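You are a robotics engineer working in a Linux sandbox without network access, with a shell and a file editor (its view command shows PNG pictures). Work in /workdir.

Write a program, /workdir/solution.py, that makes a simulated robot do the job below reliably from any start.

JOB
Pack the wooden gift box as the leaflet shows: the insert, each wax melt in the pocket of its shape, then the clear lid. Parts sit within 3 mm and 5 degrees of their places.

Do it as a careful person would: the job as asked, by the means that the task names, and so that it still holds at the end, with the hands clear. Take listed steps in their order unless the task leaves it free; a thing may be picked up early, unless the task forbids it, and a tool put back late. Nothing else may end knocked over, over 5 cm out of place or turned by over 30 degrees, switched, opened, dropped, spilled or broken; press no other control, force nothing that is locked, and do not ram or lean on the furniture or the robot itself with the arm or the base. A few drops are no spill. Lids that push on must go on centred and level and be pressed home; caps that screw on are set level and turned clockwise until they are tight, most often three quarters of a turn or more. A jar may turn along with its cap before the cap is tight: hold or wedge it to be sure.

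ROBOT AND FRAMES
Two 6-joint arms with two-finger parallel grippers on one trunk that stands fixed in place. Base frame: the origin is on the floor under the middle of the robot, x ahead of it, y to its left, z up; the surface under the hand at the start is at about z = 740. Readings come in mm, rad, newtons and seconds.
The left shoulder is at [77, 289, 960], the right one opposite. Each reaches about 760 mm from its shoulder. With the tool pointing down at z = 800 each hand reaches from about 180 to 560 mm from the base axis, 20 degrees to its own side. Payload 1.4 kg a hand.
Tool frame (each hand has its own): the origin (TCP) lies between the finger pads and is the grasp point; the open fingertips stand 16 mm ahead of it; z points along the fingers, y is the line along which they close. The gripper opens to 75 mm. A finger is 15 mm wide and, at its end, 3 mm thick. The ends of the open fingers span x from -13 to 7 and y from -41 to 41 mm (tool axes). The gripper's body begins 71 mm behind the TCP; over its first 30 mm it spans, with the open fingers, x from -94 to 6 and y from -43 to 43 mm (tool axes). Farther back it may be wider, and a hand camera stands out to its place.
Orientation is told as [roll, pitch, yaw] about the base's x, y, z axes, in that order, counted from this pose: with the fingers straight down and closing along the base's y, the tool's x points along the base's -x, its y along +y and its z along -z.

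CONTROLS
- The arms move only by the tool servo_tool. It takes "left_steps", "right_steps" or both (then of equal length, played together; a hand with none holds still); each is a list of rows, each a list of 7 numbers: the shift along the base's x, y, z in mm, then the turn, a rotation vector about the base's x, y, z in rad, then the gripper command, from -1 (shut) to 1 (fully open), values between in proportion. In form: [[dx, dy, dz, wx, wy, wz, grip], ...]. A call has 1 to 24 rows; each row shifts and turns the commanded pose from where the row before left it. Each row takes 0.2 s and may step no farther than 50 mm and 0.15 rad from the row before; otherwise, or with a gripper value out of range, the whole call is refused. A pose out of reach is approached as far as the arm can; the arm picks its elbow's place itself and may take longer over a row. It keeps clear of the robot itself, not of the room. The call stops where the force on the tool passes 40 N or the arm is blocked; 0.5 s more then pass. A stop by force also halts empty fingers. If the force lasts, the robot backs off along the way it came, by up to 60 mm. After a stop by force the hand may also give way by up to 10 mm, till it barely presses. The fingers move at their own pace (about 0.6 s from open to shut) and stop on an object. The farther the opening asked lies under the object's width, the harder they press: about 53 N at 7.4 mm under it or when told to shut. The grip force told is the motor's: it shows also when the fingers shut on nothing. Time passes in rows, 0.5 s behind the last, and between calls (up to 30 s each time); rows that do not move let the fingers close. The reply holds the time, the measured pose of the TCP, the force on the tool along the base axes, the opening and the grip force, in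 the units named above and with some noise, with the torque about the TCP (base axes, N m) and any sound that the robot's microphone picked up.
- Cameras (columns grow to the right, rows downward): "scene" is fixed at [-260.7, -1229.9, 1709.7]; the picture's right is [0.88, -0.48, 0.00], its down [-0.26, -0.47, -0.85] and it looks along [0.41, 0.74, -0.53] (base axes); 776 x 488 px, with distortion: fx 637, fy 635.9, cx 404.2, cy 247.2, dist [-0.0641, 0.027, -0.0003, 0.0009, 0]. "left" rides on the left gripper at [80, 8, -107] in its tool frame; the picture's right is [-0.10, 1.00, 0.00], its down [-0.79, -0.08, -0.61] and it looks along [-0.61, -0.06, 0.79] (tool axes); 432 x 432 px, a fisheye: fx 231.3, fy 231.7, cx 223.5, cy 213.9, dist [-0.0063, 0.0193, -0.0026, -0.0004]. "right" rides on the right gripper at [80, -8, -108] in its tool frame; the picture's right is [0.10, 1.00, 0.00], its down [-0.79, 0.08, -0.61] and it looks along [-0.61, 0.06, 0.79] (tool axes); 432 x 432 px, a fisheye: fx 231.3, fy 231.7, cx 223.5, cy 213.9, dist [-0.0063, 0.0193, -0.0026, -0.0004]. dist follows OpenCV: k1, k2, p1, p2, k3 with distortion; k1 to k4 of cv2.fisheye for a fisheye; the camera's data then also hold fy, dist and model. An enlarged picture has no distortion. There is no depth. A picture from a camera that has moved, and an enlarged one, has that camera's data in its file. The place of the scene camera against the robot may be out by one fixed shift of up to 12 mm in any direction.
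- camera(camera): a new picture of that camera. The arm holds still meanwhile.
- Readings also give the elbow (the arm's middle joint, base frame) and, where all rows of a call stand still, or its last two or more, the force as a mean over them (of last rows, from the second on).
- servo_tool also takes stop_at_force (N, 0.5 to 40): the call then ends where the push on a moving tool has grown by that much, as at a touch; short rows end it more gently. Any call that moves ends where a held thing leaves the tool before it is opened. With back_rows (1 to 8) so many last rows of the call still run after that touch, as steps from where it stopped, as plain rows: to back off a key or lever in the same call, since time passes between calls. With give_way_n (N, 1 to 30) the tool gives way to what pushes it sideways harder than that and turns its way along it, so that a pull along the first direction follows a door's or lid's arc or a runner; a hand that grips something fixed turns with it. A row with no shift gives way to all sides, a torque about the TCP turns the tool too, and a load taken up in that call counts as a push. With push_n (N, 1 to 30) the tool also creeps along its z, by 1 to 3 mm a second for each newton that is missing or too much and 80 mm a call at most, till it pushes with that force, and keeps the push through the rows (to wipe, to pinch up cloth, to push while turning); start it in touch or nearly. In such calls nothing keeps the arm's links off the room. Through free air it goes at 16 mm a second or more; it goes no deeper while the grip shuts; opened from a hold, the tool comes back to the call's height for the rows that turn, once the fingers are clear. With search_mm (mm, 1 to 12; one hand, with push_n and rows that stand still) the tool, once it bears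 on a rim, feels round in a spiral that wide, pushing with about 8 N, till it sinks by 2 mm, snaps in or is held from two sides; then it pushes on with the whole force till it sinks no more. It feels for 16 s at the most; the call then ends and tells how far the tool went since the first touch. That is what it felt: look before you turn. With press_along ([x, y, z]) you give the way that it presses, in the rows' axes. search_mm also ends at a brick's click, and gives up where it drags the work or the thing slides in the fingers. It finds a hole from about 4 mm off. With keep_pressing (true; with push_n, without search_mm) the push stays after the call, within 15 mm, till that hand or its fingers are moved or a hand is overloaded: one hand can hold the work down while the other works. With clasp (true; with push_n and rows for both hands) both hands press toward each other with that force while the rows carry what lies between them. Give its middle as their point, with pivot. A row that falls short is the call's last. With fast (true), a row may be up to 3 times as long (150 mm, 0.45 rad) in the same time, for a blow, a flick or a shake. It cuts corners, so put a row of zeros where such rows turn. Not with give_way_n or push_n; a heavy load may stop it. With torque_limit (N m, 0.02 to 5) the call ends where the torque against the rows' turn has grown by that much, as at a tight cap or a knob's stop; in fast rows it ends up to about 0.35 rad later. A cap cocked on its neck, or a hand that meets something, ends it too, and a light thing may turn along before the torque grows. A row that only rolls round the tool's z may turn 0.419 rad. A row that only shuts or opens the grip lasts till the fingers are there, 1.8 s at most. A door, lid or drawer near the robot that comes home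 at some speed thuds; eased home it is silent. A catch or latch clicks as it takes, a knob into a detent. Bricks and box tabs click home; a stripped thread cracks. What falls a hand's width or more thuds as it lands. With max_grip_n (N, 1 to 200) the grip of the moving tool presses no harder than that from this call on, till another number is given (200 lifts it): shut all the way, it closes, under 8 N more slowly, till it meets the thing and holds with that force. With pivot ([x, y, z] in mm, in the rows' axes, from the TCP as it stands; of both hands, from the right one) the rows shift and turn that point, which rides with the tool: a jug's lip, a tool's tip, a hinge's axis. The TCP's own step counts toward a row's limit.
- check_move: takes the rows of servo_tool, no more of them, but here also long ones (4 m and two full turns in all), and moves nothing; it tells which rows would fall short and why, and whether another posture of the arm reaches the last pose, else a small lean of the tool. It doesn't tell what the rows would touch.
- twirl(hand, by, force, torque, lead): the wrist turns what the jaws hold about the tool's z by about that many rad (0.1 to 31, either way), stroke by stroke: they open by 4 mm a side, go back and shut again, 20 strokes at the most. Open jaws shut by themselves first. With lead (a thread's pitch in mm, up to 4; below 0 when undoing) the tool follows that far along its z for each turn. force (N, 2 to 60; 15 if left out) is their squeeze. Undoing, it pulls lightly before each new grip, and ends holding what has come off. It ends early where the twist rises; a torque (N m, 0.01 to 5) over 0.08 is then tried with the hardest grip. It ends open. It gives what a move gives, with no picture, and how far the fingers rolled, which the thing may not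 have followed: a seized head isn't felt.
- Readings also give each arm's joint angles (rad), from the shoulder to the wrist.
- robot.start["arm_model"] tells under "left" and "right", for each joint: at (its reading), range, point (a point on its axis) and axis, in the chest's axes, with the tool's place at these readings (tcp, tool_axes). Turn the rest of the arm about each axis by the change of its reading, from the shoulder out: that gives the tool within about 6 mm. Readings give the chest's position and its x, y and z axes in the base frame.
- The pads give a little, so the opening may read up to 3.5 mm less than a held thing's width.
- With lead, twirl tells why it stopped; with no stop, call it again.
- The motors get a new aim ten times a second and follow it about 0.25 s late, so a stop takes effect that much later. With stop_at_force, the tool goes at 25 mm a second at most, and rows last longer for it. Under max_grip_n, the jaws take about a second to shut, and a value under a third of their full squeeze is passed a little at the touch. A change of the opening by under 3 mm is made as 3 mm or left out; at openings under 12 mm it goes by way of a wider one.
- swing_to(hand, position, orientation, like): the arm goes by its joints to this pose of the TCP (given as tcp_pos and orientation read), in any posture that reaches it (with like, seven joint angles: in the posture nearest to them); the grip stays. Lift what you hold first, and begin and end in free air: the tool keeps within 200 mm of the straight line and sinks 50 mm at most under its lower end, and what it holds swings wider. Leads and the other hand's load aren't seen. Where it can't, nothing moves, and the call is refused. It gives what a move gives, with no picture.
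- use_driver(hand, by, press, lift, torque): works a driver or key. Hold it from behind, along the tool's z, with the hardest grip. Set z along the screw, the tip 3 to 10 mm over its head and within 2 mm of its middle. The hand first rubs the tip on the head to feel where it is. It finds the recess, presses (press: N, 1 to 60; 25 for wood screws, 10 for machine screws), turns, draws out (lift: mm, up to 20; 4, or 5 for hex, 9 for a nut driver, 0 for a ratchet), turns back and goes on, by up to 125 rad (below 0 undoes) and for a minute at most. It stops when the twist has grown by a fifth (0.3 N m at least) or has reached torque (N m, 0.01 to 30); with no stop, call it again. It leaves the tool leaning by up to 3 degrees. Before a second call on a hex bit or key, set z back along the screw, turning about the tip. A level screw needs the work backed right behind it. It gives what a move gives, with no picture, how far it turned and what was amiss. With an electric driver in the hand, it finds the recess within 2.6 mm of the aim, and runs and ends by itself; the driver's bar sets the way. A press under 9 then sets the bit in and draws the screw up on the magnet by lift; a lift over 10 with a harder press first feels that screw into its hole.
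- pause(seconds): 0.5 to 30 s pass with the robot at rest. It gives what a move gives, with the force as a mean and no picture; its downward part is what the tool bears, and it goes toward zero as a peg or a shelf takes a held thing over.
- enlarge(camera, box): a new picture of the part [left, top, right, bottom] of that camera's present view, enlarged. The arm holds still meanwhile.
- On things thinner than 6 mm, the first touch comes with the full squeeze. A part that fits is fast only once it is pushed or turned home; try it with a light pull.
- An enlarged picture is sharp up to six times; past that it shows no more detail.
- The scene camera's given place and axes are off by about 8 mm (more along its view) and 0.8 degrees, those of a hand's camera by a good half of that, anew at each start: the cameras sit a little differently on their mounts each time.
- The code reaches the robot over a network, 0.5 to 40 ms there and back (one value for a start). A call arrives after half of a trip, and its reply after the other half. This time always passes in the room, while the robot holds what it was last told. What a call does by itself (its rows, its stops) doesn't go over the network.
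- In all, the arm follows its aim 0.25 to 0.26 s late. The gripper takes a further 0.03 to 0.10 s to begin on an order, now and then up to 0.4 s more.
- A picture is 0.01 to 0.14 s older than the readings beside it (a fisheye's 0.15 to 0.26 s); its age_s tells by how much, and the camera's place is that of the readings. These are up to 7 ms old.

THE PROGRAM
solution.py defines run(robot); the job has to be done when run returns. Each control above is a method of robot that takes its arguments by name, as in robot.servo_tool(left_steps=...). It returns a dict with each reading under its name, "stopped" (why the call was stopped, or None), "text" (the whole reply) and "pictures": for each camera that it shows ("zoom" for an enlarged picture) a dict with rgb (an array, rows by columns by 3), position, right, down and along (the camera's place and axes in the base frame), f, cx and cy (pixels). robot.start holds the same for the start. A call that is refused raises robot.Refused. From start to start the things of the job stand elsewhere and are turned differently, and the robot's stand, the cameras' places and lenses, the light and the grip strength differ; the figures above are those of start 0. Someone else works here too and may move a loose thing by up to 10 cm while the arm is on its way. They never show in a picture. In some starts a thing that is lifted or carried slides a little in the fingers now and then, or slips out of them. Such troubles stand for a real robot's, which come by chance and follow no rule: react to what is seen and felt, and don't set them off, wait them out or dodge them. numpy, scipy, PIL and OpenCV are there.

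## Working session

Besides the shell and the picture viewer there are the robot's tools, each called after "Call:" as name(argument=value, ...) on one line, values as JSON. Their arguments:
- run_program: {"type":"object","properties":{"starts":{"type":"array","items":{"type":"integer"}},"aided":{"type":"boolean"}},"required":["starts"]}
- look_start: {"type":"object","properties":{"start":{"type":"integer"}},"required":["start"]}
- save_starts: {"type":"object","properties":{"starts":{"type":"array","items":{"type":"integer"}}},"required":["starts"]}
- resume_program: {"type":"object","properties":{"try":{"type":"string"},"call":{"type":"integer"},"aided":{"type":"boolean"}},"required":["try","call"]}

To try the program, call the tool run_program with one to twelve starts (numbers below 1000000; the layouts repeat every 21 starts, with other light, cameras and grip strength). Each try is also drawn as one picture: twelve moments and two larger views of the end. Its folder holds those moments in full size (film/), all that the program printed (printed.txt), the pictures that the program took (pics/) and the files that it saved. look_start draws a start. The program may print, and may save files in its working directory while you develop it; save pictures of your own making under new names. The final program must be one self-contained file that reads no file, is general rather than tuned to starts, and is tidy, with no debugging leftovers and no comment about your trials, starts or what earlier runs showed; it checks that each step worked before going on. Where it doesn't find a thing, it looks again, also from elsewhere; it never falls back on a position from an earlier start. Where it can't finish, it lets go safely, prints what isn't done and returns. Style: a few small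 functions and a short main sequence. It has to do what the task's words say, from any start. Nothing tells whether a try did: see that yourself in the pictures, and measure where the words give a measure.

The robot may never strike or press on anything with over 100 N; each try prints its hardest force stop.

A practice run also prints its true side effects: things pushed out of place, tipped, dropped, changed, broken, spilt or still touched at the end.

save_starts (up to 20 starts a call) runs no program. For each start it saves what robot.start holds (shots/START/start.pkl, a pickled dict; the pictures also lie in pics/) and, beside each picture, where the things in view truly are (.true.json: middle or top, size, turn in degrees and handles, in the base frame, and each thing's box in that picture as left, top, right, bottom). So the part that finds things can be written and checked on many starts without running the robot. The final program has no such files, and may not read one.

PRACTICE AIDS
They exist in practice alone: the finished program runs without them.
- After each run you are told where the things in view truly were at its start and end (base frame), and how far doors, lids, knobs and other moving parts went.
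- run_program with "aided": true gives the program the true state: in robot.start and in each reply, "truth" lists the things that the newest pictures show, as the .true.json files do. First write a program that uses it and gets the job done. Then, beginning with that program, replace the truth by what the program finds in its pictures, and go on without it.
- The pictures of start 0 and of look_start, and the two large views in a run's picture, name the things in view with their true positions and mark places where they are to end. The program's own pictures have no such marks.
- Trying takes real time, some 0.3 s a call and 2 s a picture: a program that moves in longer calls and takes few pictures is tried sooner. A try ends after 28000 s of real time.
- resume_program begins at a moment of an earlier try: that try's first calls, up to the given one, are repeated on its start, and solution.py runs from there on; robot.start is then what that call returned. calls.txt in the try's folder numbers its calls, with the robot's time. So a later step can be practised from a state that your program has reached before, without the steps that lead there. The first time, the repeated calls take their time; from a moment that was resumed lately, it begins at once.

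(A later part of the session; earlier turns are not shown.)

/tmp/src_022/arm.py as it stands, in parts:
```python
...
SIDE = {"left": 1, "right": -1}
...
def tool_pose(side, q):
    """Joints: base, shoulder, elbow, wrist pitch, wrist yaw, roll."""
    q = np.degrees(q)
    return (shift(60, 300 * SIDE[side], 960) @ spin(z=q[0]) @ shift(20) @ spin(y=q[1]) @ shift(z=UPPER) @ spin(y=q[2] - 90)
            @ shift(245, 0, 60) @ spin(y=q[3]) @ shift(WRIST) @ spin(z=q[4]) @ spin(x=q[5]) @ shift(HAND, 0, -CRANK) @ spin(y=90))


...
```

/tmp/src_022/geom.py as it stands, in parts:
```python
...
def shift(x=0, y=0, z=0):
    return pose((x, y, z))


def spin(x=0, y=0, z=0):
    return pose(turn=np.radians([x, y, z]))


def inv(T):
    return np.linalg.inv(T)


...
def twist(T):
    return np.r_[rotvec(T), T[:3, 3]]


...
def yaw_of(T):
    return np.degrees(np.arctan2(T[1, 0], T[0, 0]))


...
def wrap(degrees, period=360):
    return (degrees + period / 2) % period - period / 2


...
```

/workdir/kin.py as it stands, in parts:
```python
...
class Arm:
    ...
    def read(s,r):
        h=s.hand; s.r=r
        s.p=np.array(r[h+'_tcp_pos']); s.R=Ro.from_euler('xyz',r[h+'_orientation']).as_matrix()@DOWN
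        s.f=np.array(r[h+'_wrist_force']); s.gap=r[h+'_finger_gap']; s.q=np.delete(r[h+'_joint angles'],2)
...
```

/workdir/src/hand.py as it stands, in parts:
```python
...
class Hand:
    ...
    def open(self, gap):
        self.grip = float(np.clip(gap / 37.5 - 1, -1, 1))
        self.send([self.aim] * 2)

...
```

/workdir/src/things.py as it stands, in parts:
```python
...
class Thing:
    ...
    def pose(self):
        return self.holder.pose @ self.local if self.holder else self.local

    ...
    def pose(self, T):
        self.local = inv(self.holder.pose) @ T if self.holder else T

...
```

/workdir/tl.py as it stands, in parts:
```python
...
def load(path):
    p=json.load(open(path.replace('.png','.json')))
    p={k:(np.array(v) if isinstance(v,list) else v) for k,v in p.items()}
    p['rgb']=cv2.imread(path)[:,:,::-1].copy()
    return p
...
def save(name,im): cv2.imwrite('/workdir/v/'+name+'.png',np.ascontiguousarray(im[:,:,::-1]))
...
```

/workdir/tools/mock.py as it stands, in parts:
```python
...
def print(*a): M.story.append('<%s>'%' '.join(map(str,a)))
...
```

```bash
cd /workdir && awk '/PICK #77 /,/PICK #86 /' runs/027_start10/log.txt | cut -c1-170; awk '/PICK #119 /,/PICK #203 /' runs/027_start10/log.txt | grep -v swoop | cut -c1-170; grep -n "fingers\|SURVEY" runs/027_start10/log.txt | head -30
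```

```text
PICK #77 t117 right star  
  #80 star FAIL 0.16(4) f737 [422.  -86.2 739.5] yaw 46.2 tilt 0.1 true [397.0, -81.0] z740.0 yaw 119.0 tilt 0
  #81 star FAIL 0.23(4) f514 [422.  -86.2 739.5] yaw 46.2 tilt 0.1 true [397.0, -81.0] z740.0 yaw 119.0 tilt 0
  #82 star FAIL 0.28(4) f470 [422.  -86.2 739.5] yaw 46.2 tilt 0.1 true [397.0, -81.0] z740.0 yaw 119.0 tilt 0
PRINT #82 the star isn't where it was
RECOVER #82 t122
  #86 star ok 0.94(4) f994 [379.2 -76.4 739.5] yaw 48.4 tilt 0.2 true [397.0, -81.0] z740.0 yaw 119.0 tilt 0
SURVEY #86 lost [] right [ 0.   1.4  0.6 75.7 25.  13.6]
 plan right width 38 lean 18 head 48>55 
PICK #86 t129 right star  
PICK #119 t181 left hexagon  
  #123 hexagon ok 0.98(4) f786 [379.1 251.7 740. ] yaw 28.3 tilt 0.0 true [349.0, 251.0] z740.0 yaw 29.0 tilt 0
  settle x3 [-1.  -1.1 -0.7] 0.2deg F [ 0.  -1.3  2. ]
  #127 hexagon ok 0.90(2) f1146 [380.2 250.9 739.8] yaw 28.6 tilt 0.0 true [349.0, 251.0] z740.0 yaw 29.0 tilt 0
  settle x2 [ 0.2 -0.3 -0.2] 0.2deg F [-1.6  0.3 -2.2]
  #130 hexagon ok 0.95(2) f1163 [378.9 251.  739.3] yaw 28.0 tilt 0.0 true [349.0, 251.0] z740.0 yaw 29.0 tilt 0
  settle x5 [0.4 0.3 0.2] 0.2deg F [ 0.2 -0.9 -1.3]
  #136 hexagon ok 0.89(2) f1163 [379.8 249.5 739.7] yaw 28.1 tilt 0.1 true [349.0, 251.0] z740.0 yaw 29.0 tilt 0
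  settle x2 [-0.7 -0.5 -0.1] 0.4deg F [ 2.3  1.4 -1.7]
  #139 hexagon ok 0.87(2) f1165 [381.4 250.4 740.6] yaw 28.1 tilt 0.0 true [349.0, 251.0] z740.0 yaw 29.0 tilt 0
  settle x3 [-0.2 -0.3  0.2] 0.1deg F [ 1.3  0.8 -0.4]
  shut gap 32.8 22.8
  #145 hexagon ok 0.92(2) f1163 [377.2 250.9 760. ] yaw 27.7 tilt 0.6 true [348.0, 251.0] z761.0 yaw 29.0 tilt 0
 plan left width 33 lean 27 head -32>-28 
PUT_IN #145 t216 left hexagon 
  #150 hexagon ok 0.88(2) f408 [537.1 -22.  788.7] yaw 32.0 tilt 0.5 true [508.0, -17.0] z779.0 yaw 33.0 tilt 1
  #150 insert FAIL 0.24(4) f408 [503.2 -20.9 745.9] yaw -88.1 tilt 0.0 true [520.0, -27.0] z746.0 yaw -90.0 tilt 0
  #151 insert FAIL 0.19(4) f230 [503.2 -20.9 745.9] yaw -88.1 tilt 0.0 true [520.0, -27.0] z746.0 yaw -90.0 tilt 0
  #152 insert FAIL 0.33(4) f230 [503.2 -20.9 745.9] yaw -88.1 tilt 0.0 true [520.0, -27.0] z746.0 yaw -90.0 tilt 0
  #153 insert FAIL 0.17(4) f230 [503.2 -20.9 745.9] yaw -88.1 tilt 0.0 true [520.0, -27.0] z746.0 yaw -90.0 tilt 0
PRINT #153 the insert isn't where it was
RECOVER #153 t225
  #162 insert ok 0.86(4) f313 [503.7 -19.8 746.1] yaw -87.8 tilt 0.1 true [520.0, -27.0] z746.0 yaw -90.0 tilt 0
SURVEY #162 lost [] right [ 0.  10.1 -0.5 50.6 20.5  3. ]
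 plan left width 33 lean 0 head -15>-28 
PUT_IN #165 t263 left hexagon 
  #169 hexagon ok 0.88(2) f408 [537.4 -20.4 788.5] yaw 32.5 tilt 0.6 true [509.0, -15.0] z780.0 yaw 33.0 tilt 1
  #169 insert FAIL 0.22(4) f408 [503.7 -19.8 746.1] yaw -87.8 tilt 0.1 true [520.0, -27.0] z746.0 yaw -90.0 tilt 0
  #170 insert FAIL 0.20(4) f230 [503.7 -19.8 746.1] yaw -87.8 tilt 0.1 true [520.0, -27.0] z746.0 yaw -90.0 tilt 0
  #171 insert FAIL 0.39(4) f230 [503.7 -19.8 746.1] yaw -87.8 tilt 0.1 true [520.0, -27.0] z746.0 yaw -90.0 tilt 0
  #172 insert FAIL 0.19(4) f230 [503.7 -19.8 746.1] yaw -87.8 tilt 0.1 true [520.0, -27.0] z746.0 yaw -90.0 tilt 0
PRINT #172 the insert isn't where it was
RECOVER #172 t271
  #181 insert ok 0.86(4) f318 [504.7 -20.5 746. ] yaw -87.9 tilt 0.0 true [520.0, -27.0] z746.0 yaw -90.0 tilt 0
SURVEY #181 lost [] right [ 0.  10.6 -0.3 48.4 18.3  2.3]
 plan left width 33 lean 0 head -15>-15 via [362.7 125.2 740. ] yaw 45.0 tilt 0.0
PUT_DOWN #184 t310 left hexagon 
  #188 hexagon ok 0.87(4) f1071 [361.2 123.3 775.3] yaw 44.8 tilt 0.5 true [332.0, 126.0] z773.0 yaw 45.0 tilt 0
  settle x2 [ 1.9 -0.9  2.6] 0.4deg F [0.4 0.5 6.9]
  #193 hexagon ok 1.00(4) f1013 [359.6 127.6 739.8] yaw 45.2 tilt 0.1 true [334.0, 129.0] z740.0 yaw 46.0 tilt 0
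 plan right width 34 lean 24 head 45>32 
PICK #196 t336 right hexagon  
  #200 hexagon FAIL 0.12(4) f790 [359.6 127.6 739.8] yaw 45.2 tilt 0.1 true [334.0, 129.0] z740.0 yaw 46.0 tilt 0
  #201 hexagon FAIL 0.37(4) f537 [359.6 127.6 739.8] yaw 45.2 tilt 0.1 true [334.0, 129.0] z740.0 yaw 46.0 tilt 0
  #202 hexagon ok 0.88(4) f492 [316.1 133.1 740.1] yaw 48.1 tilt 0.0 true [334.0, 129.0] z740.0 yaw 46.0 tilt 0
PRINT #202 the hexagon has moved
RECOVER #202 t345
 plan right width 34 lean 24 head 48>32 
PICK #203 t349 right hexagon  
1:fingers left 0.95 [-3.  -0.8  2.6]
2:fingers right 0.94 [-1.5 -0.1  7.5]
12:SURVEY #16 lost ['insert', 'hexagon', 'heart', 'triangle', 'square', 'drop'] left [ -0.   -5.9 -15.  -96.1   0.1  -9.9]
17:SURVEY #22 lost ['insert', 'drop'] left [  -0.    -5.7  -11.7 -102.1    3.1  -13.5]
20:SURVEY #30 lost ['drop'] right [-0.   0.4  5.7 55.5 17.8  2.1]
22:SURVEY #33 lost [] right [ 0.   0.9  9.5 48.5 22.1 -6.4]
84:SURVEY #86 lost [] right [ 0.   1.4  0.6 75.7 25.  13.6]
141:SURVEY #162 lost [] right [ 0.  10.1 -0.5 50.6 20.5  3. ]
152:SURVEY #181 lost [] right [ 0.  10.6 -0.3 48.4 18.3  2.3]
221:SURVEY #252 lost [] right [-0.   8.8  0.  55.4 23.6  7.8]
230:SURVEY #269 lost [] right [-0.   9.7  5.1 51.4 24.3  9.9]
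239:SURVEY #288 lost [] right [-0.   9.6  5.1 48.6 24.8 10.9]
296:SURVEY #360 lost [] right [-0.   6.5  8.4 46.9 17.9 12.3]
307:SURVEY #379 lost [] right [-0.   5.9  7.8 46.7 16.3 11.5]
370:SURVEY #455 lost [] right [-0.   7.9 11.7 50.7 11.  32.6]
501:SURVEY #603 lost ['insert'] right [-0.  11.8 -2.6 55.8 15.3 14.7]
503:SURVEY #606 lost [] right [-0.   9.1 -7.2 70.9 15.7 19. ]
533:SURVEY #659 lost [] right [-0.  12.  -6.1 64.8  9.5 16.5]
563:SURVEY #713 lost [] right [-0.  12.7 -5.6 64.3  6.7 15.1]
594:SURVEY #767 lost [] right [-0.  13.2 -5.6 61.1  8.  16.6]
```

```bash
cd /workdir && cat > tools/frames.py <<'EOF'
"""fit joint offsets per start and hand against the truth"""
import sys,glob,pickle,numpy as np
sys.path.insert(0,'/workdir')
exec(''.join(open(f'/workdir/src/{n}.py').read() for n in 'geom fit parts things spot arm hand'.split()))
from scipy.optimize import least_squares
np.set_printoptions(precision=1,suppress=True,linewidth=200)
KEY={'box':'gift box','insert':'insert','lid':'ribboned lid'}
def data(d):
    R=pickle.load(open(d+'/rec.pkl','rb')); out={'left':[],'right':[]}
    for r in R:
        if not r.get('ok') or r['held'] or r['name'] not in ('insert','box','lid','hexagon','square'): continue
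        t=[t for t in r['truth'] if KEY.get(r['name'],r['name']+' wax') in t['name']]
        if not t or t[0]['tilt']>0 or max(r['found'])<0.7: continue
        t=t[0]; per={'hexagon':60,'square':90}.get(r['name'],180)
        yaw=yaw_of(r['pose'])+wrap(t['yaw']-yaw_of(r['pose']),per)
        Tt=shift(*t['centre'][:2],t['foot_top_z'][0])@spin(z=yaw)
        rel=r['mount']@inv(r['after'])@r['pose']   # thing in tool frame
        out[r['side']].append((r['motors']-r['play'],rel,Tt,r['name'] in KEY))
    return out
ALL=[]
for d in sorted(glob.glob('/workdir/runs/02[0-9]_*')+glob.glob('/workdir/runs/0[3-9][0-9]_*')):
    try: D=data(d)
    except Exception as e: continue
    for side,rows in D.items():
        if len(rows)<8: continue
        def res(o):
            return np.concatenate([twist(inv(Tt)@tool_pose(side,q+o[:6]/1000)@shift(*o[6:9])@rel)*([120,120,120,1,1,1] if big else [30,30,30,1,1,1]) for q,rel,Tt,big in rows]+[o[6:9]*(100 if len(sys.argv)<2 else 0.05)])
        s=least_squares(res,np.zeros(9),loss='soft_l1'); o=s.x
        e=np.array([(tool_pose(side,q+o[:6]/1000)@shift(*o[6:9])-tool_pose(side,q))[:3,3] for q,*_ in rows])
        print(d[-11:],side[0],len(rows),o,'rms %.1f'%np.sqrt((s.fun**2).mean()),'tcp err',e.mean(0),e.std(0))
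        ALL.append(np.r_[o[:6],SIDE[side]])
np.save('/tmp/offs.npy',ALL)
EOF
python3 tools/frames.py
```

```text
/020_start3 l 26 [  6.6  67.4 -99.3 115.8  30.3  51.9  -0.   -0.    0. ] rms 1.8 tcp err [-1.8 13.1 -9.9] [1.3 1.5 4.3]
/020_start3 r 76 [  6.2 -19.4  32.3 -30.7 -20.   21.5   0.   -0.   -0. ] rms 1.1 tcp err [0.2 1.  1.7] [0.9 0.9 0.8]
/021_start0 l 14 [-11.2 -10.8  13.5 -21.7  15.7  -3.3   0.   -0.   -0. ] rms 1.2 tcp err [ 1.4 -4.1  1.9] [0.5 1.1 0.8]
/021_start0 r 98 [ 19.8  31.7 -52.9  48.8 -58.7 -38.4  -0.   -0.    0. ] rms 1.3 tcp err [-0.6 -1.1 -4. ] [1.6 1.  1.7]
/021_start1 r 50 [  0.8 -79.  116.8 -56.6 -16.1  37.1   0.   -0.    0. ] rms 2.8 tcp err [-2.9 -2.1  9. ] [4.6 1.4 1.8]
/021_start7 r 86 [ 1.8 -3.   3.6  5.2 -1.2 -2.7  0.  -0.  -0. ] rms 1.1 tcp err [-1.8 -0.1  0.1] [0.1 0.3 0.1]
/021_start9 l 16 [  3.2 -11.   18.4 -22.7  -7.1 -35.7   0.   -0.   -0. ] rms 1.7 tcp err [ 0.5 -1.8 -0.1] [1.2 0.4 1.1]
/021_start9 r 50 [ -3.3 -11.1  20.8 -18.7  14.   34.9   0.   -0.   -0. ] rms 1.3 tcp err [-1.1  2.  -0. ] [1.1 0.4 0.4]
/022_start1 l 19 [ 11.3  10.2 -11.4  18.4  -7.8 -28.4  -0.   -0.   -0. ] rms 1.2 tcp err [ 0.   4.2 -2.6] [0.5 1.5 1. ]
/022_start1 r 71 [  3.1  -9.9  18.6 -14.4 -17.   41.4   0.   -0.   -0. ] rms 0.9 tcp err [-0.5  0.2  0.2] [0.9 0.6 0.5]
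/022_start5 l 28 [  7.4 -22.9  44.9 -29.7 -21.9  13.5   0.    0.   -0. ] rms 1.4 tcp err [-1.9  2.5  0.3] [0.9 0.6 0.8]
/022_start7 l 34 [ -8.4 -24.3  35.7 -32.4  15.7 -31.9   0.   -0.   -0. ] rms 2.0 tcp err [-0.5 -3.7  4.3] [1.1 1.1 1.9]
/022_start7 r 57 [ -1.7  -5.7   8.6  -0.2   7.4 -14.5   0.    0.   -0. ] rms 0.9 tcp err [-1.3 -1.   0.3] [0.4 0.4 0.2]
/022_start9 l 24 [  4.  -13.   24.1 -25.   -5.8 -34.    0.   -0.   -0. ] rms 1.5 tcp err [ 0.2 -0.8 -0.3] [1.3 0.4 1.1]
/022_start9 r 24 [ -4.  -15.2  28.4 -23.7  15.8  36.9   0.   -0.   -0. ] rms 1.1 tcp err [-1.5  1.7  0. ] [1.7 0.5 0.6]
025_start18 l 84 [ -0.2  -4.6   6.1   4.2  12.4 -68.1   0.    0.   -0. ] rms 1.0 tcp err [-2.3  0.1  0.2] [1.2 1.  0.3]
/025_start2 l 72 [  9.6  36.  -53.7  58.3  -5.3  55.3  -0.    0.    0. ] rms 1.7 tcp err [-0.   6.8 -5.3] [1.6 1.1 2.3]
/025_start2 r 13 [ 14.2  -5.1   8.2  -3.4 -37.9  -4.7  -0.    0.    0. ] rms 1.0 tcp err [-2.3  1.   1.1] [0.3 0.2 2. ]
/025_start5 r 52 [ 0.6 -8.8 13.9 -8.8 -1.9 -3.3 -0.   0.  -0. ] rms 0.7 tcp err [-0.5 -0.3  0.8] [0.1 0.  0.1]
/025_start6 l 36 [  7.6  34.  -48.8  54.3  13.6 -36.3  -0.   -0.    0. ] rms 1.7 tcp err [ 0.2  5.6 -8.2] [1.7 1.4 2.7]
/025_start6 r 29 [ 11.2 -34.7  66.6 -55.2 -20.9   2.8   0.   -0.   -0. ] rms 1.2 tcp err [-2.   3.   2.8] [0.8 0.7 2.1]
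/025_start9 l 41 [  2.3 -19.5  32.5 -33.8  -2.6 -40.5  -0.    0.   -0. ] rms 1.4 tcp err [ 0.7 -1.2  0.2] [1.6 1.  1.1]
/025_start9 r 39 [ -3.5 -12.8  26.5 -22.6  14.5  29.1   0.   -0.   -0. ] rms 1.3 tcp err [-1.8  1.  -0.8] [1.2 0.8 0.8]
027_start10 l 31 [ -30.2  -85.6   98.4 -120.7   18.1  -43.8    0.    -0.    -0. ] rms 2.4 tcp err [ 0.2 -9.9  9.6] [1.6 2.3 5. ]
027_start10 r 80 [-31.1  49.6 -71.4  83.5  22.4   8.8  -0.    0.    0. ] rms 2.3 tcp err [  1.7 -12.9  -7.8] [2.4 2.3 2.3]
027_start11 l 71 [ -5.5  42.5 -68.2  73.6  47.1  -0.3  -0.    0.    0. ] rms 1.8 tcp err [-1.   6.  -5.6] [2.  0.8 2.1]
/027_start4 l 18 [ -0.9   7.  -13.9  21.7  26.2 -60.1   0.   -0.   -0. ] rms 1.2 tcp err [-1.4  2.5 -1.2] [1.2 1.1 1.4]
/027_start4 r 57 [-11.8  36.1 -53.4  59.2   6.8 -43.2  -0.   -0.    0. ] rms 1.5 tcp err [-0.2 -7.6 -6. ] [1.7 2.  1.7]
/027_start5 l 36 [  9.6 -16.9  27.4 -17.2 -25.3   9.5   0.    0.   -0. ] rms 1.4 tcp err [0.2 1.7 1.3] [1.1 0.7 0.7]
/027_start6 l 53 [  9.1  33.1 -48.9  56.1  11.2 -34.   -0.    0.   -0. ] rms 1.7 tcp err [-0.5  6.5 -7. ] [2.1 1.5 2.2]
/027_start6 r 23 [  9.2 -26.1  46.1 -38.5 -18.8   0.5   0.   -0.   -0. ] rms 1.4 tcp err [-0.8  2.5  2.8] [0.9 0.8 1.9]
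/027_start8 l 22 [  16.1   76.4 -125.1  131.1  -12.5   43.3   -0.    -0.    -0. ] rms 1.6 tcp err [  0.5   9.8 -13.1] [2.5 1.5 4.8]
/027_start8 r 85 [ 18.   -6.1  12.9 -10.4 -47.7 -32.3   0.    0.   -0. ] rms 1.3 tcp err [-0.8  1.1 -0.2] [0.9 1.5 1.1]
```

```bash
cd /workdir && cat > tools/frames2.py <<'EOF'
src=open('/workdir/tools/frames.py').read().split('ALL=[]')[0]; exec(src)
def about(T,r,t):
    U=T.copy(); U[:3,:3]=pose(turn=r)[:3,:3]@T[:3,:3]; U[:3,3]+=t; return U
M={'joints':(6,lambda s,q,o:tool_pose(s,q+o/1000)),
   'tool':(6,lambda s,q,o:tool_pose(s,q)@pose(o[3:],o[:3]/1000)),
   'world':(6,lambda s,q,o:about(tool_pose(s,q),o[:3]/1000,o[3:])),
   'j+tool':(12,lambda s,q,o:tool_pose(s,q+o[6:]/1000)@pose(o[3:6],o[:3]/1000)),
   'j+world':(12,lambda s,q,o:about(tool_pose(s,q+o[6:]/1000),o[:3]/1000,o[3:6]))}
for d in sorted(glob.glob('/workdir/runs/027_*')+glob.glob('/workdir/runs/025_*')+glob.glob('/workdir/runs/020_*')):
    try: D=data(d)
    except Exception as e: continue
    for side,rows in D.items():
        if len(rows)<30: continue
        line=[]
        for name,(n,f) in M.items():
            def res(o): return np.concatenate([twist(inv(Tt)@f(side,q,o)@rel)*([120,120,120,1,1,1] if big else [30,30,30,1,1,1]) for q,rel,Tt,big in rows]+[o*0.01])
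            s=least_squares(res,np.zeros(n),loss='soft_l1'); line.append('%s %.2f'%(name,np.sqrt((s.fun[:-n]**2).mean())))
            if name in('j+tool',): keep=s.x
        print(d[-11:],side[0],*line,np.round(keep).astype(int))
EOF
python3 tools/frames2.py
```

```text
/020_start3 r joints 1.11 tool 1.06 world 0.89 j+tool 0.86 j+world 0.76 [  7 -11  10   0   1  -5   4  -1  14 -25 -13  10]
025_start18 l joints 1.02 tool 1.12 world 1.74 j+tool 0.87 j+world 0.83 [ -7   4 -33  -2  -2  -5   2   4  10 -10   7 -33]
/025_start2 l joints 1.71 tool 2.91 world 2.32 j+tool 1.68 j+world 0.93 [  3   1  27  -2   1   0   9  32 -40  50  -3  27]
/025_start5 r joints 0.65 tool 0.65 world 0.64 j+tool 0.63 j+world 0.58 [ -1  -4  -2  -1   0  -6   1   4  14 -19  -5  -1]
/025_start6 l joints 1.69 tool 2.41 world 1.91 j+tool 1.48 j+world 0.90 [ 19  17 -19  -4  -2   0   3  22  -8  19  35 -19]
/025_start9 l joints 1.37 tool 1.25 world 1.40 j+tool 1.13 j+world 0.98 [  8 -13 -22  -1   0  -5   0  -3  24 -31  -1 -22]
/025_start9 r joints 1.26 tool 1.23 world 1.15 j+tool 0.89 j+world 0.68 [  4  -7  14   0   1  -6  -5   6  15 -26  16  14]
027_start10 l joints 2.45 tool 2.46 world 2.22 j+tool 1.62 j+world 0.71 [-24 -61  -1   9  -6  -8  21 -27  21 -64 -42  -1]
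027_start10 r joints 2.26 tool 4.59 world 2.47 j+tool 2.22 j+world 1.09 [  1  -4   6  -5  -1  -3 -28  52 -58  74  24   6]
027_start11 l joints 1.81 tool 3.16 world 2.22 j+tool 1.46 j+world 0.73 [ -7   3   1  -6   0  -2  -5  32 -34  52  40   1]
/027_start4 r joints 1.55 tool 3.02 world 2.25 j+tool 1.31 j+world 0.91 [  6   2 -21  -4  -2  -2 -10  32 -31  41  11 -21]
/027_start5 l joints 1.44 tool 1.15 world 1.33 j+tool 0.87 j+world 0.82 [  7 -14   4  -2   1  -6  10  12  -6  -2 -23   4]
/027_start6 l joints 1.67 tool 3.27 world 2.08 j+tool 1.50 j+world 0.96 [ -4   5 -16  -4   0  -4   9  39 -38  40   8 -16]
/027_start8 r joints 1.30 tool 1.47 world 1.27 j+tool 1.09 j+world 1.05 [ 18   6 -18  -2   0  -4  13   4  12 -22 -32 -18]
```

```bash
cd /workdir && cat > tools/frames3.py <<'EOF'
src=open('/workdir/tools/frames.py').read().split('ALL=[]')[0]; exec(src)
def about(T,r,t):
    U=T.copy(); U[:3,:3]=pose(turn=r)[:3,:3]@T[:3,:3]; U[:3,3]+=t; return U
def mix(s,q,o,a,t):
    A,B=tool_pose(s,q),tool_pose(s,q+o); B[:3,3]=A[:3,3]+a*(B-A)[:3,3]+t; return B
M={'E0':(6,lambda s,q,o:mix(s,q,o[:6]/1000,0,0)),
   'E':(9,lambda s,q,o:mix(s,q,o[:6]/1000,0,o[6:9])),
   'Ea':(10,lambda s,q,o:mix(s,q,o[:6]/1000,o[9]/100,o[6:9])),
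   'j+t':(9,lambda s,q,o:shift(*o[6:9])@tool_pose(s,q+o[:6]/1000)),
   'j+world':(12,lambda s,q,o:about(tool_pose(s,q+o[:6]/1000),o[9:]/1000,o[6:9]))}
for d in sorted(glob.glob('/workdir/runs/027_*')+glob.glob('/workdir/runs/025_*')+glob.glob('/workdir/runs/020_*')):
    try: D=data(d)
    except Exception as e: continue
    for side,rows in D.items():
        if len(rows)<30: continue
        line=[];keep={}
        for name,(n,f) in M.items():
            def res(o): return np.concatenate([twist(inv(Tt)@f(side,q,o)@rel)*([120,120,120,1,1,1] if big else [30,30,30,1,1,1]) for q,rel,Tt,big in rows]+[o*0.01])
            s=least_squares(res,np.zeros(n),loss='soft_l1'); line.append('%s %.2f'%(name,np.sqrt((s.fun[:-n]**2).mean())))
            keep[name]=np.round(s.x).astype(int)
        print(d[-8:],side[0],*line,keep['Ea'],keep['j+world'])
EOF
python3 tools/frames3.py
```

```text
0_start3 r E0 1.20 E 0.86 Ea 0.83 j+t 0.89 j+world 0.76 [-15 -79   4  50 -15   1   0   0   6 -13] [  5   9   3 -16  -8  22  -1  -2   6  -2 -24  -3]
_start18 l E0 1.43 E 1.16 Ea 0.89 j+t 0.89 j+world 0.83 [ -1  18  11 -20  13 -69   0   1  11  89] [ -4  18   4  -9   7 -58   1   3  10   1  -5  17]
5_start2 l E0 3.86 E 2.01 Ea 1.09 j+t 1.18 j+world 0.93 [ -1  10  -3  40  -2  45  13   0   4 139] [  4  14   0  52 -10  33  13   0   4   4 -25 -14]
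5_start5 r E0 0.73 E 0.63 Ea 0.61 j+t 0.61 j+world 0.58 [  6 -33  21   8  -3   3  -3   1   8 -64] [ -9  23 -22  25 -56 -19  -1  14   6  60 -15   2]
5_start6 l E0 4.51 E 1.87 Ea 0.95 j+t 1.04 j+world 0.90 [ -2  12   5  32  16 -43  14   1   9 144] [  0  14   6  50  -2 -48  15   2   7  10 -27   5]
5_start9 l E0 1.27 E 1.22 Ea 1.05 j+t 1.06 j+world 0.98 [ -7  11  17 -52  -2 -51  -2   3   6  55] [  2   9   5 -24 -11 -41  -3   3   6   3 -17   1]
5_start9 r E0 1.33 E 0.96 Ea 0.84 j+t 0.76 j+world 0.68 [ -7 -96 -23 103  14  25  -3   0   5 -10] [ -5  10   0 -19  25  33  -3  -4   4  -6 -13   3]
_start10 l E0 5.22 E 1.99 Ea 0.71 j+t 0.73 j+world 0.71 [  12   -2    5 -123    4   -5  -27   -5    5   92] [  11   -1    4 -112   13   -4  -27   -6    5  -12   -8   -2]
_start10 r E0 6.56 E 2.18 Ea 1.13 j+t 1.19 j+world 1.09 [ -3   2   2  64  17  35  21  -5  -3 128] [ -9   3   2  79  41  42  20  -5  -3 -14 -27   5]
_start11 l E0 3.56 E 1.86 Ea 0.78 j+t 0.84 j+world 0.73 [-16   6   8  42  50 -10  15  -1   5 126] [-16   7   8  55  43  -7  15   0   4   1 -16   5]
7_start4 r E0 4.03 E 1.80 Ea 0.93 j+t 1.05 j+world 0.91 [ -1   9  -8  47   4 -32  13   1   2 151] [ -2  13 -11  67  13 -37  13   0   1   1 -23  -7]
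7_start5 l E0 1.36 E 1.01 Ea 0.88 j+t 1.06 j+world 0.82 [ 23 -28 -62  75 -31  23   1   4  10 -32] [  3   9  28 -27 -33   7   3   4  14   0 -23   8]
7_start6 l E0 4.05 E 1.84 Ea 1.06 j+t 1.13 j+world 0.96 [  2  11   9  29  11 -38  12  -2   9 137] [  4  15  10  38  -8 -41  13   1   8  12 -23   6]
7_start8 r E0 1.38 E 1.21 Ea 1.08 j+t 1.23 j+world 1.05 [-11 -25 -34  57 -38 -53   1  -3   6 -32] [ 11   9  12 -22 -21 -38   0   0   8 -19 -10 -16]
```

```bash
cd /workdir && cat > tools/frames4.py <<'EOF'
src=open('/workdir/tools/frames.py').read().split('ALL=[]')[0]; exec(src)
OUT=[]
for d in sorted(glob.glob('/workdir/runs/02[0-9]_*')):
    try: D=data(d)
    except Exception as e: continue
    for side,rows in D.items():
        if len(rows)<14: continue
        f=lambda s,q,o:shift(*o[6:9])@tool_pose(s,q+o[:6]/1000)
        def res(o): return np.concatenate([twist(inv(Tt)@f(side,q,o)@rel)*([120,120,120,1,1,1] if big else [30,30,30,1,1,1]) for q,rel,Tt,big in rows]+[o*[.15,.15,.15,.02,.03,.03,.02,.02,.02]])
        s=least_squares(res,np.zeros(9),loss='soft_l1'); OUT.append(np.r_[s.x,SIDE[side]])
        print(d[-10:],side[0],len(rows),'%.2f'%np.sqrt((s.fun[:-9]**2).mean()),np.round(s.x).astype(int))
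O=np.array(OUT); np.save('/tmp/offs.npy',O)
print('mean',O.mean(0)); print('std',O.std(0))
A=np.c_[O[:,:6],np.ones(len(O)),O[:,9]]
B=np.linalg.lstsq(A,O[:,6:9],rcond=None)[0]; print(np.round(B.T*([1000]*6+[1,1]))); print('left',(O[:,6:9]-A@B).std(0))
EOF
python3 tools/frames4.py
```

```text
020_start3 l 26 1.05 [-25  23   1  70  33  23  20   8   5]
020_start3 r 76 0.89 [  4   8   6 -36 -20  20  -6  -2   6]
021_start0 l 14 0.71 [  0  20   2 -50  14  10  -9  -1  12]
021_start0 r 98 0.94 [ 20  11  -7  29 -59 -39   6   3   2]
021_start1 r 50 2.54 [ 17 -77  16  33 -20  52   0 -10 -24]
021_start7 r 86 0.96 [ -1  25  -3 -18   0  -5  -2   0  12]
021_start9 l 16 0.95 [ -2   6   7 -36 -11 -40  -4   6   5]
021_start9 r 50 0.85 [ -7  14  -8 -21  15  30  -7  -2   4]
022_start1 l 19 0.96 [  1  15   0   4  -8 -34   3   5   5]
022_start1 r 71 0.85 [  2   6   6 -18 -17  40  -2  -1   4]
022_start5 l 28 0.95 [ 11  26  -2 -31 -24  16  -6   1  12]
022_start7 l 34 0.86 [ -2  21 -25 -31  17 -27 -13   1   6]
022_start7 r 57 0.77 [ -1   9   2  -9   7 -14  -1  -1   5]
022_start9 l 24 0.95 [  3   7   6 -35  -5 -37  -6   3   5]
022_start9 r 24 0.73 [ -7   8   0 -24  16  34  -5  -2   4]
25_start18 l 84 0.89 [ -1  16   9 -16  13 -68   0   0  10]
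025_start2 l 72 1.18 [ 2 11  2 35 -3 47  9  1  3]
025_start5 r 52 0.61 [  0  12   0 -16  -2  -4  -2   0   6]
025_start6 l 36 1.04 [ -3  18   6  28  17 -44  10   3   6]
025_start6 r 29 0.78 [  7   5  -3 -29 -19  -1  -7  -1   2]
025_start9 l 41 1.06 [ -1   4  11 -38  -3 -44  -4   4   5]
025_start9 r 39 0.76 [ -4  10   2 -27  15  29  -4  -3   5]
27_start10 l 31 0.73 [  10   -1    3 -121    4   -7  -29   -3    4]
27_start10 r 80 1.19 [-3 -1 15 55 17 35 18 -6 -2]
27_start11 l 71 0.84 [-16   4  14  40  49 -11  13   0   3]
027_start4 l 18 1.07 [ -7   7  -2   8  26 -65   2   3   2]
027_start4 r 57 1.05 [ -3   9  -5  47   5 -36   9   0   0]
027_start5 l 36 1.06 [  7  13  15 -37 -25   8  -3   3  11]
027_start6 l 53 1.13 [  2  14   8  28  12 -38   9   0   6]
027_start6 r 23 0.75 [  3  10 -13 -24 -18  -5  -9   0   2]
027_start8 l 22 1.38 [-8 40 -9 57 -3 26 17  6 11]
027_start8 r 85 1.22 [ 14  10  14 -26 -46 -35  -1   2   8]
mean [ 0.4  9.4  2.1 -6.6 -0.7 -5.7 -0.1  0.5  4.6  0.1]
std [ 8.6 17.6  8.9 39.3 21.8 33.1  9.8  3.5  6.3  1. ]
[[-131.  138.  315.  230.  -44.   -2.   -1.    0.]
 [-486.   26.  -18.    3. -197.  -35.    0.    2.]
 [  53.  371.  187.  -42.    6.   -1.    0.    0.]]
left [0.6 0.7 1. ]
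```

```bash
cd /workdir
awk '/PUT_IN #5[67]/,/PICK #619/' runs/027_start10/log.txt | cut -c1-170 | head -30; sed -n 586,600p runs/027_start10/calls.txt | cut -c1-250
```

```text
PUT_IN #576 t982 left lid 
  #581 lid ok 0.84(7) f230 [503.5 -21.  796. ] yaw 91.6 tilt 0.4 true [477.0, -20.0] z793.0 yaw -88.0 tilt 0
  #581 insert FAIL 0.11(4) f230 [501.7 -22.3 746. ] yaw -88.5 tilt 0.1 true [516.0, -29.0] z746.0 yaw -90.0 tilt 0
  #582 insert FAIL 0.09(4) f230 [501.7 -22.3 746. ] yaw -88.5 tilt 0.1 true [516.0, -29.0] z746.0 yaw -90.0 tilt 0
  #583 insert ok 0.63(9) f230 [542.4 -33.6 746.3] yaw -91.1 tilt 0.1 true [516.0, -29.0] z746.0 yaw -90.0 tilt 0
  misfit 44.7 46.3 47.6 [ 9.8 40.  46.9] [-0.3  0.2  1.6]
  settle x3 [-10.2   5.6   9.6] 1.5deg F [-2.4  2.7  9.1]
  #587 lid ok 0.76(7) f230 [535.1 -29.5 781.2] yaw 88.9 tilt 3.0 true [502.0, -23.0] z758.0 yaw -90.0 tilt 2
  #587 insert FAIL 0.19(2) f230 [542.4 -33.6 746.3] yaw -91.1 tilt 0.1 true [519.0, -32.0] z746.0 yaw -90.0 tilt 0
  #588 insert FAIL 0.18(4) f230 [542.4 -33.6 746.3] yaw -91.1 tilt 0.1 true [519.0, -32.0] z746.0 yaw -90.0 tilt 0
  #589 insert FAIL 0.17(4) f230 [542.4 -33.6 746.3] yaw -91.1 tilt 0.1 true [519.0, -33.0] z746.0 yaw -90.0 tilt 0
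  #590 insert FAIL 0.17(4) f230 [542.4 -33.6 746.3] yaw -91.1 tilt 0.1 true [521.0, -34.0] z746.0 yaw -90.0 tilt 0
PRINT #590 the insert isn't where it was
RECOVER #590 t1007
   !!STOP stopped in row 18 (left hand): the arm was blocked; the commanded pose is now the measured one
PRINT #595 stopped in row 18 (left hand): the arm was blocked; the commanded pose is now the measured one
RECOVER #595 t1024
  #603 insert ok 0.84(9) f230 [491.4 -26.9 745.9] yaw -88.6 tilt 0.0 true [508.0, -31.0] z746.0 yaw -90.0 tilt 0
SURVEY #603 lost ['insert'] right [-0.  11.8 -2.6 55.8 15.3 14.7]
  #606 insert ok 0.86(4) f424 [491.  -26.5 745.6] yaw -88.7 tilt 0.2 true [508.0, -31.0] z746.0 yaw -90.0 tilt 0
SURVEY #606 lost [] right [-0.   9.1 -7.2 70.9 15.7 19. ]
 plan left width 18 lean 2 head -14>-0 via [397.7 175.2 740. ] yaw 180.0 tilt 0.0
PUT_DOWN #609 t1054 left lid 
  #614 lid ok 0.87(4) f230 [407.3 171.5 784.9] yaw -179.8 tilt 3.8 true [379.0, 173.0] z778.0 yaw 2.0 tilt 4
  settle x2 [ 3.3 -0.6  5.1] 0.7deg F [0.9 0.5 1.2]
  #619 lid ok 0.78(9) f230 [409.  172.7 739.8] yaw 179.1 tilt 0.0 true [378.0, 174.0] z740.0 yaw 0.0 tilt 0
 plan left width 18 lean 27 head -1>-89 
PICK #619 t1074 left lid  
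586 1007.2 s servo_tool
587 1007.2 s camera
588 1007.9 s camera
589 1008.4 s camera
590 1009.3 s camera
591 1011.6 s servo_tool
592 1013.9 s servo_tool
593 1015.9 s servo_tool
594 1019.2 s servo_tool
595 1023.9 s servo_tool
596 1025.2 s servo_tool
597 1026.6 s servo_tool
598 1029.1 s servo_tool
599 1030.8 s servo_tool
600 1035.0 s servo_tool
```

```bash
cd /workdir && awk '/PICK #75 /,/PICK #199/' runs/027_start8/log.txt | grep -v "swoop \[.*[1-9].*\] -7\|settle" | cut -c1-150 | sed 's/tilt/t/g; s/yaw/y/g' | head -90;  awk '/SHOVE #530/,/PICK #567/' runs/027_start8/log.txt | cut -c1-150; awk '/SHOVE #600/,/END/' runs/027_start8/log.txt | cut -c1-150
```

```text
PICK #75 t126 right star  
  #80 star ok 0.84(9) f766 [430.5 -76.3 739.8] y 29.1 t 0.0 true [421.0, -74.0] z740.0 y -43.0 t 0
  #84 star ok 0.68(7) f1098 [429.7 -77.1 740. ] y 29.6 t 0.0 true [421.0, -74.0] z740.0 y -43.0 t 0
  #87 star ok 0.70(7) f1097 [429.9 -76.3 740.1] y 29.1 t 0.1 true [421.0, -74.0] z740.0 y -43.0 t 0
  shut gap 35.2 23.3
  #90 star ok 0.80(7) f1095 [428.4 -77.8 761.7] y 29.2 t 1.6 true [421.0, -74.0] z762.0 y -44.0 t 0
 plan right width 35 lean 45 head 66>22 
PUT_IN #90 t151 right star 
  #95 star ok 0.79(7) f381 [675.6 -69.6 785.7] y -15.4 t 0.6 true [667.0, -63.0] z781.0 y -89.0 t 1
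  #95 insert ok 0.82(9) f381 [623.7 -20.4 746.1] y -81.2 t 0.1 true [620.0, -12.0] z746.0 y -82.0 t 0
  misfit 10.8 30.2 31.1 [ 5.2  6.9 30.6] [-1.1  0.8 -5.9]
  #99 star ok 0.83(7) f381 [664.1 -76.7 769.7] y -9.2 t 1.0 true [660.0, -69.0] z772.0 y -82.0 t 2
  #99 insert ok 0.86(2) f381 [623.9 -21.1 746.1] y -81.7 t 0.0 true [620.0, -12.0] z746.0 y -82.0 t 0
  misfit 1.3 18.9 19.6 [-0.6  0.9 19.3] [-0.4 -1.   0.6]
  #101 star ok 0.87(2) f382 [667.8 -77.2 766.4] y -10.1 t 1.8 true [664.0, -69.0] z769.0 y -84.0 t 2
  #101 insert ok 0.87(2) f382 [623.5 -21.2 745.6] y -81.3 t 0.0 true [620.0, -12.0] z746.0 y -82.0 t 0
  misfit 4.6 18.2 19.6 [ 4.   1.5 18.9] [ 0.1 -2.  -0.8]
    swoop [0 0 0 0 0 0] 20.6 did [ 0 19  0 -1  0  0] off 0.6
  #103 star ok 0.81(7) f380 [665.5 -77.9 756.6] y -10.0 t 1.3 true [661.0, -70.0] z757.0 y -84.0 t 1
  #103 insert ok 0.84(7) f380 [623.6 -20.8 746. ] y -81.4 t 0.0 true [620.0, -12.0] z746.0 y -82.0 t 0
  misfit 1.4 6.4 7.3 [ 1.2 -0.4  6.9] [-0.2 -1.3 -0.6]
LEAVE #103 t171 right star
  #105 star FAIL 0.64(7) f383 [664.5 -77.3 750. ] y -9.4 t 0.0 true [662.0, -68.0] z750.0 y -81.0 t 0
  #106 star ok 0.81(9) f989 [666.9 -75.5 749.1] y -8.3 t 0.2 true [662.0, -68.0] z750.0 y -81.0 t 0
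  #106 insert ok 0.91(2) f383 [623.5 -20.9 746. ] y -81.5 t 0.0 true [620.0, -12.0] z746.0 y -82.0 t 0
  misfit 3.7 -0.9 -0.8 [ 2.2  2.4 -0.9] [ 0.1 -0.2  1.2]
  shut gap 34.4 23.1
  #109 star ok 0.82(7) f1117 [664.9 -76.9 769.5] y -8.1 t 0.4 true [660.0, -70.0] z770.0 y -81.0 t 1
PRINT #109 the star didn't sink home
RECOVER #109 t178
 plan right width 34 lean 44 head 27>26 
PUT_IN #111 t182 right star 
  #114 star ok 0.86(7) f390 [665.2 -77.5 786.3] y -9.5 t 0.6 true [660.0, -71.0] z786.0 y -83.0 t 0
  #114 insert ok 0.85(4) f390 [621.9 -21.6 746.1] y -82.0 t 0.0 true [618.0, -13.0] z746.0 y -83.0 t 0
  misfit 2.2 34.5 35.0 [ 1.8  1.  34.8] [0.5 0.5 0.4]
  #118 star ok 0.88(2) f391 [663.  -77.9 772.6] y -9.7 t 0.3 true [659.0, -70.0] z775.0 y -83.0 t 1
  #118 insert ok 0.86(2) f391 [621.7 -22.1 745.8] y -81.9 t 0.1 true [618.0, -13.0] z746.0 y -83.0 t 0
  misfit 2.3 24.4 24.8 [ 1.5  1.6 24.6] [ 0.1 -0.6  0.3]
  #125 star ok 0.87(2) f390 [664.7 -78.  762.5] y -9.5 t 1.0 true [659.0, -71.0] z763.0 y -82.0 t 1
  #125 insert ok 0.85(7) f390 [622.6 -21.9 746. ] y -82.2 t 0.1 true [618.0, -13.0] z746.0 y -83.0 t 0
  misfit 2.1 12.2 13.0 [ 1.6  0.9 12.6] [-0.9 -0.8  0.7]
    swoop [0 0 0 0 0 0] 14.0 did [0 9 0 0 0 0] off 0.2
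  #127 star ok 0.83(7) f390 [662.9 -79.  756.7] y -9.4 t 1.0 true [657.0, -71.0] z758.0 y -82.0 t 1
  #127 insert ok 0.78(7) f390 [622.6 -22.1 745.9] y -82.1 t 0.1 true [618.0, -13.0] z746.0 y -83.0 t 0
  misfit 0.5 7.0 7.8 [0.3 0.1 7.4] [-1.1 -0.3  0.8]
LEAVE #127 t204 right star
  #129 star FAIL 0.66(7) f395 [662.8 -79.1 749.8] y -10.1 t 0.1 true [660.0, -70.0] z750.0 y -85.0 t 0
  #130 star ok 0.80(9) f1023 [666.  -77.2 749.6] y -12.0 t 0.3 true [660.0, -70.0] z750.0 y -85.0 t 0
  #130 insert ok 0.92(2) f395 [622.7 -22.2 746.1] y -82.2 t 0.1 true [618.0, -13.0] z746.0 y -83.0 t 0
  misfit 4.4 -0.5 -0.3 [ 2.8  2.6 -0.4] [ 0.2 -0.1 -1.7]
  shut gap 23.2 21.3
PRINT #131 the fingers missed the star
RECOVER #131 t210
 plan right width 38 lean 42 head 24>26 
PICK #133 t213 right star  
  #136 star ok 0.95(4) f779 [674.6 -79.  745.7] y 1.8 t 0.6 true [671.0, -69.0] z750.0 y -71.0 t 0
  #138 star ok 0.83(7) f1129 [675.5 -77.1 749.2] y 1.9 t 0.4 true [671.0, -69.0] z750.0 y -71.0 t 0
  #140 star ok 0.81(7) f1095 [675.7 -76.7 749.9] y 1.6 t 0.3 true [671.0, -69.0] z750.0 y -71.0 t 0
  shut gap 35.6 22.5
  #143 star ok 0.78(7) f1072 [674.9 -77.3 766.5] y 0.9 t 0.7 true [670.0, -69.0] z766.0 y -72.0 t 1
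 plan right width 36 lean 43 head 38>27 
PUT_IN #143 t227 right star 
  #147 star ok 0.82(7) f379 [664.5 -79.2 785.8] y -10.6 t 0.4 true [658.0, -71.0] z783.0 y -84.0 t 0
  #147 insert ok 0.88(9) f379 [625.5 -29.2 746.1] y -72.3 t 0.0 true [622.0, -19.0] z746.0 y -73.0 t 0
  misfit 15.3 33.3 33.7 [-11.8  -1.1  33.5] [  0.4   0.5 -10.3]
  #151 star ok 0.77(7) f379 [675.9 -77.3 771.9] y -0.2 t 0.6 true [672.0, -69.0] z774.0 y -73.0 t 1
  #151 insert ok 0.85(7) f379 [625.1 -29.  745.7] y -72.6 t 0.0 true [622.0, -19.0] z746.0 y -73.0 t 0
  misfit 2.9 23.5 24.0 [ 2.2  1.6 23.8] [-0.1 -0.8  0.5]
  #154 star ok 0.86(2) f381 [677.6 -77.7 764.5] y -1.4 t 0.6 true [673.0, -70.0] z765.0 y -75.0 t 1
  #154 insert ok 0.81(7) f381 [624.4 -28.8 745.9] y -72.2 t 0.0 true [622.0, -19.0] z746.0 y -73.0 t 0
  misfit 4.3 14.6 15.1 [ 3.8  0.4 14.9] [ 0.1 -0.6 -1.3]
  #156 star ok 0.86(2) f379 [676.  -77.4 763.5] y -0.4 t 0.8 true [671.0, -69.0] z762.0 y -73.0 t 1
  #156 insert ok 0.82(7) f379 [625.3 -29.  746.2] y -72.6 t 0.1 true [622.0, -19.0] z746.0 y -73.0 t 0
  misfit 1.6 11.9 12.4 [ 1.2  0.9 12.2] [-0.3 -0.7  0.2]
    swoop [0 0 0 0 0 0] 13.4 did [ 0  7  0  0  0 -2] off 0.6
  #158 star ok 0.87(2) f379 [674.4 -78.2 757.9] y -0.0 t 0.9 true [670.0, -70.0] z758.0 y -73.0 t 1
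  #158 insert ok 0.82(7) f379 [625.8 -29.3 746.1] y -72.6 t 0.1 true [622.0, -19.0] z746.0 y -73.0 t 0
  misfit 1.0 7.4 8.0 [-0.4  0.6  7.7] [-0.8 -0.5  0.6]
    swoop [0 0 0 0 0 0] -8.0 did [ 0  0  0 -1  0  0] off 0.6
  #160 star ok 0.87(7) f379 [674.6 -78.2 757.8] y -0.1 t 0.7 true [670.0, -69.0] z759.0 y -73.0 t 1
  #160 insert ok 0.81(7) f379 [624.9 -30.  746. ] y -72.9 t 0.1 true [621.0, -20.0] z746.0 y -74.0 t 0
  misfit 2.5 8.3 8.8 [1.2 1.9 8.5] [-0.5 -0.6  0.8]
  #162 star ok 0.83(7) f379 [673.5 -79.8 757.2] y -1.0 t 0.8 true [670.0, -72.0] z758.0 y -75.0 t 1
  #162 insert ok 0.83(7) f379 [624.  -29.7 746. ] y -72.4 t 0.1 true [621.0, -20.0] z746.0 y -74.0 t 0
  misfit 1.1 7.2 7.8 [ 0.4 -0.8  7.5] [-0.9 -0.2 -0.6]
  #164 star ok 0.87(2) f379 [674.2 -79.5 758.7] y -0.2 t 1.2 true [669.0, -71.0] z760.0 y -73.0 t 1
  #164 insert ok 0.80(7) f379 [625.1 -30.2 745.9] y -72.7 t 0.1 true [621.0, -20.0] z746.0 y -74.0 t 0
  misfit 0.6 8.1 8.8 [-0.2  0.4  8.4] [-0.9 -0.5  0.5]
    swoop [0 0 0 0 0 0] 9.8 did [0 3 0 1 0 0] off 1.0
  #166 star ok 0.80(7) f379 [673.  -79.8 756.4] y -0.3 t 0.9 true [668.0, -71.0] z758.0 y -73.0 t 1
SHOVE #530 t790    
  #537 insert FAIL 0.29(4) f230 [597.8 -19.1 746.1] yaw -73.1 tilt 0.1 true [618.0, -19.0] z746.0 yaw -74.0 tilt 0
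  #538 insert ok 0.77(9) f230 [625.6 -29.4 746.1] yaw -73.7 tilt 0.0 true [618.0, -19.0] z746.0 yaw -74.0 tilt 0
  settle x2 [-0.4 -0.9  0. ] 0.3deg F [-0.3 -1.7 -0.3]
  #544 insert ok 0.79(9) f230 [596.3 -37.3 745.9] yaw -74.6 tilt 0.2 true [589.0, -28.0] z746.0 yaw -74.0 tilt 0
INSPECT #544 t824
  #546 insert ok 0.85(4) f230 [595.1 -36.4 746.1] yaw -74.5 tilt 0.1 true [589.0, -28.0] z746.0 yaw -74.0 tilt 0
  #547 insert ok 0.85(7) f320 [594.9 -36.1 746. ] yaw -74.3 tilt 0.0 true [589.0, -28.0] z746.0 yaw -74.0 tilt 0
  #548 box ok 0.88(2) f230 [595.5 -36.3 739.9] yaw -74.5 tilt 0.3 true [590.0, -28.0] z740.0 yaw -74.0 tilt 0
  #549 star ok 0.77(7) f1416 [642.6 -86.8 749.6] yaw -2.4 tilt 0.3 true [637.0, -79.0] z750.0 yaw -75.0 tilt 0
  #550 hexagon ok 0.85(2) f1421 [625.9 -27.7 750. ] yaw 45.5 tilt 0.3 true [619.0, -20.0] z750.0 yaw -76.0 tilt 0
  #551 heart ok 0.82(7) f1403 [609.4  32.9 750.1] yaw -74.4 tilt 0.7 true [602.0, 41.0] z750.0 yaw -74.0 tilt 0
  #552 triangle ok 0.81(7) f1159 [ 581.2 -104.5  750. ] yaw 44.9 tilt 0.5 true [574.0, -100.0] z750.0 yaw 165.0 tilt 0
  #553 square ok 0.90(2) f1103 [564.3 -44.9 749.7] yaw 15.7 tilt 0.1 true [558.0, -37.0] z750.0 yaw -74.0 tilt 0
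  #554 drop ok 0.93(2) f979 [547.4  15.6 750.2] yaw -74.9 tilt 0.1 true [543.0, 24.0] z750.0 yaw -75.0 tilt 0
SHOVE #554 t828    
  #557 insert ok 0.84(9) f230 [594.5 -37.9 745.9] yaw -74.6 tilt 0.0 true [589.0, -28.0] z746.0 yaw -74.0 tilt 0
  settle x3 [ 0.3 -0.2  0.6] 0.1deg F [4.7 2.7 1. ]
  #564 insert ok 0.84(9) f230 [555.4 -47.  745.7] yaw -75.5 tilt 0.1 true [549.0, -38.0] z746.0 yaw -76.0 tilt 0
 plan left width 18 lean 39 head 0>-76 
PICK #567 t861 left lid  
SHOVE #600 t916    
  #609 insert ok 0.62(9) f317 [558.7 -44.1 746. ] yaw -75.4 tilt 0.0 true [549.0, -38.0] z746.0 yaw -76.0 tilt 0
  settle x3 [-0.7  0.5 -0.7] 0.2deg F [-1.5 -0.8  3.2]
  #617 insert ok 0.64(9) f316 [621.4 -28.8 745.8] yaw -75.2 tilt 0.1 true [613.0, -21.0] z746.0 yaw -75.0 tilt 0
END calls 620 sim 963 cpu 120
```

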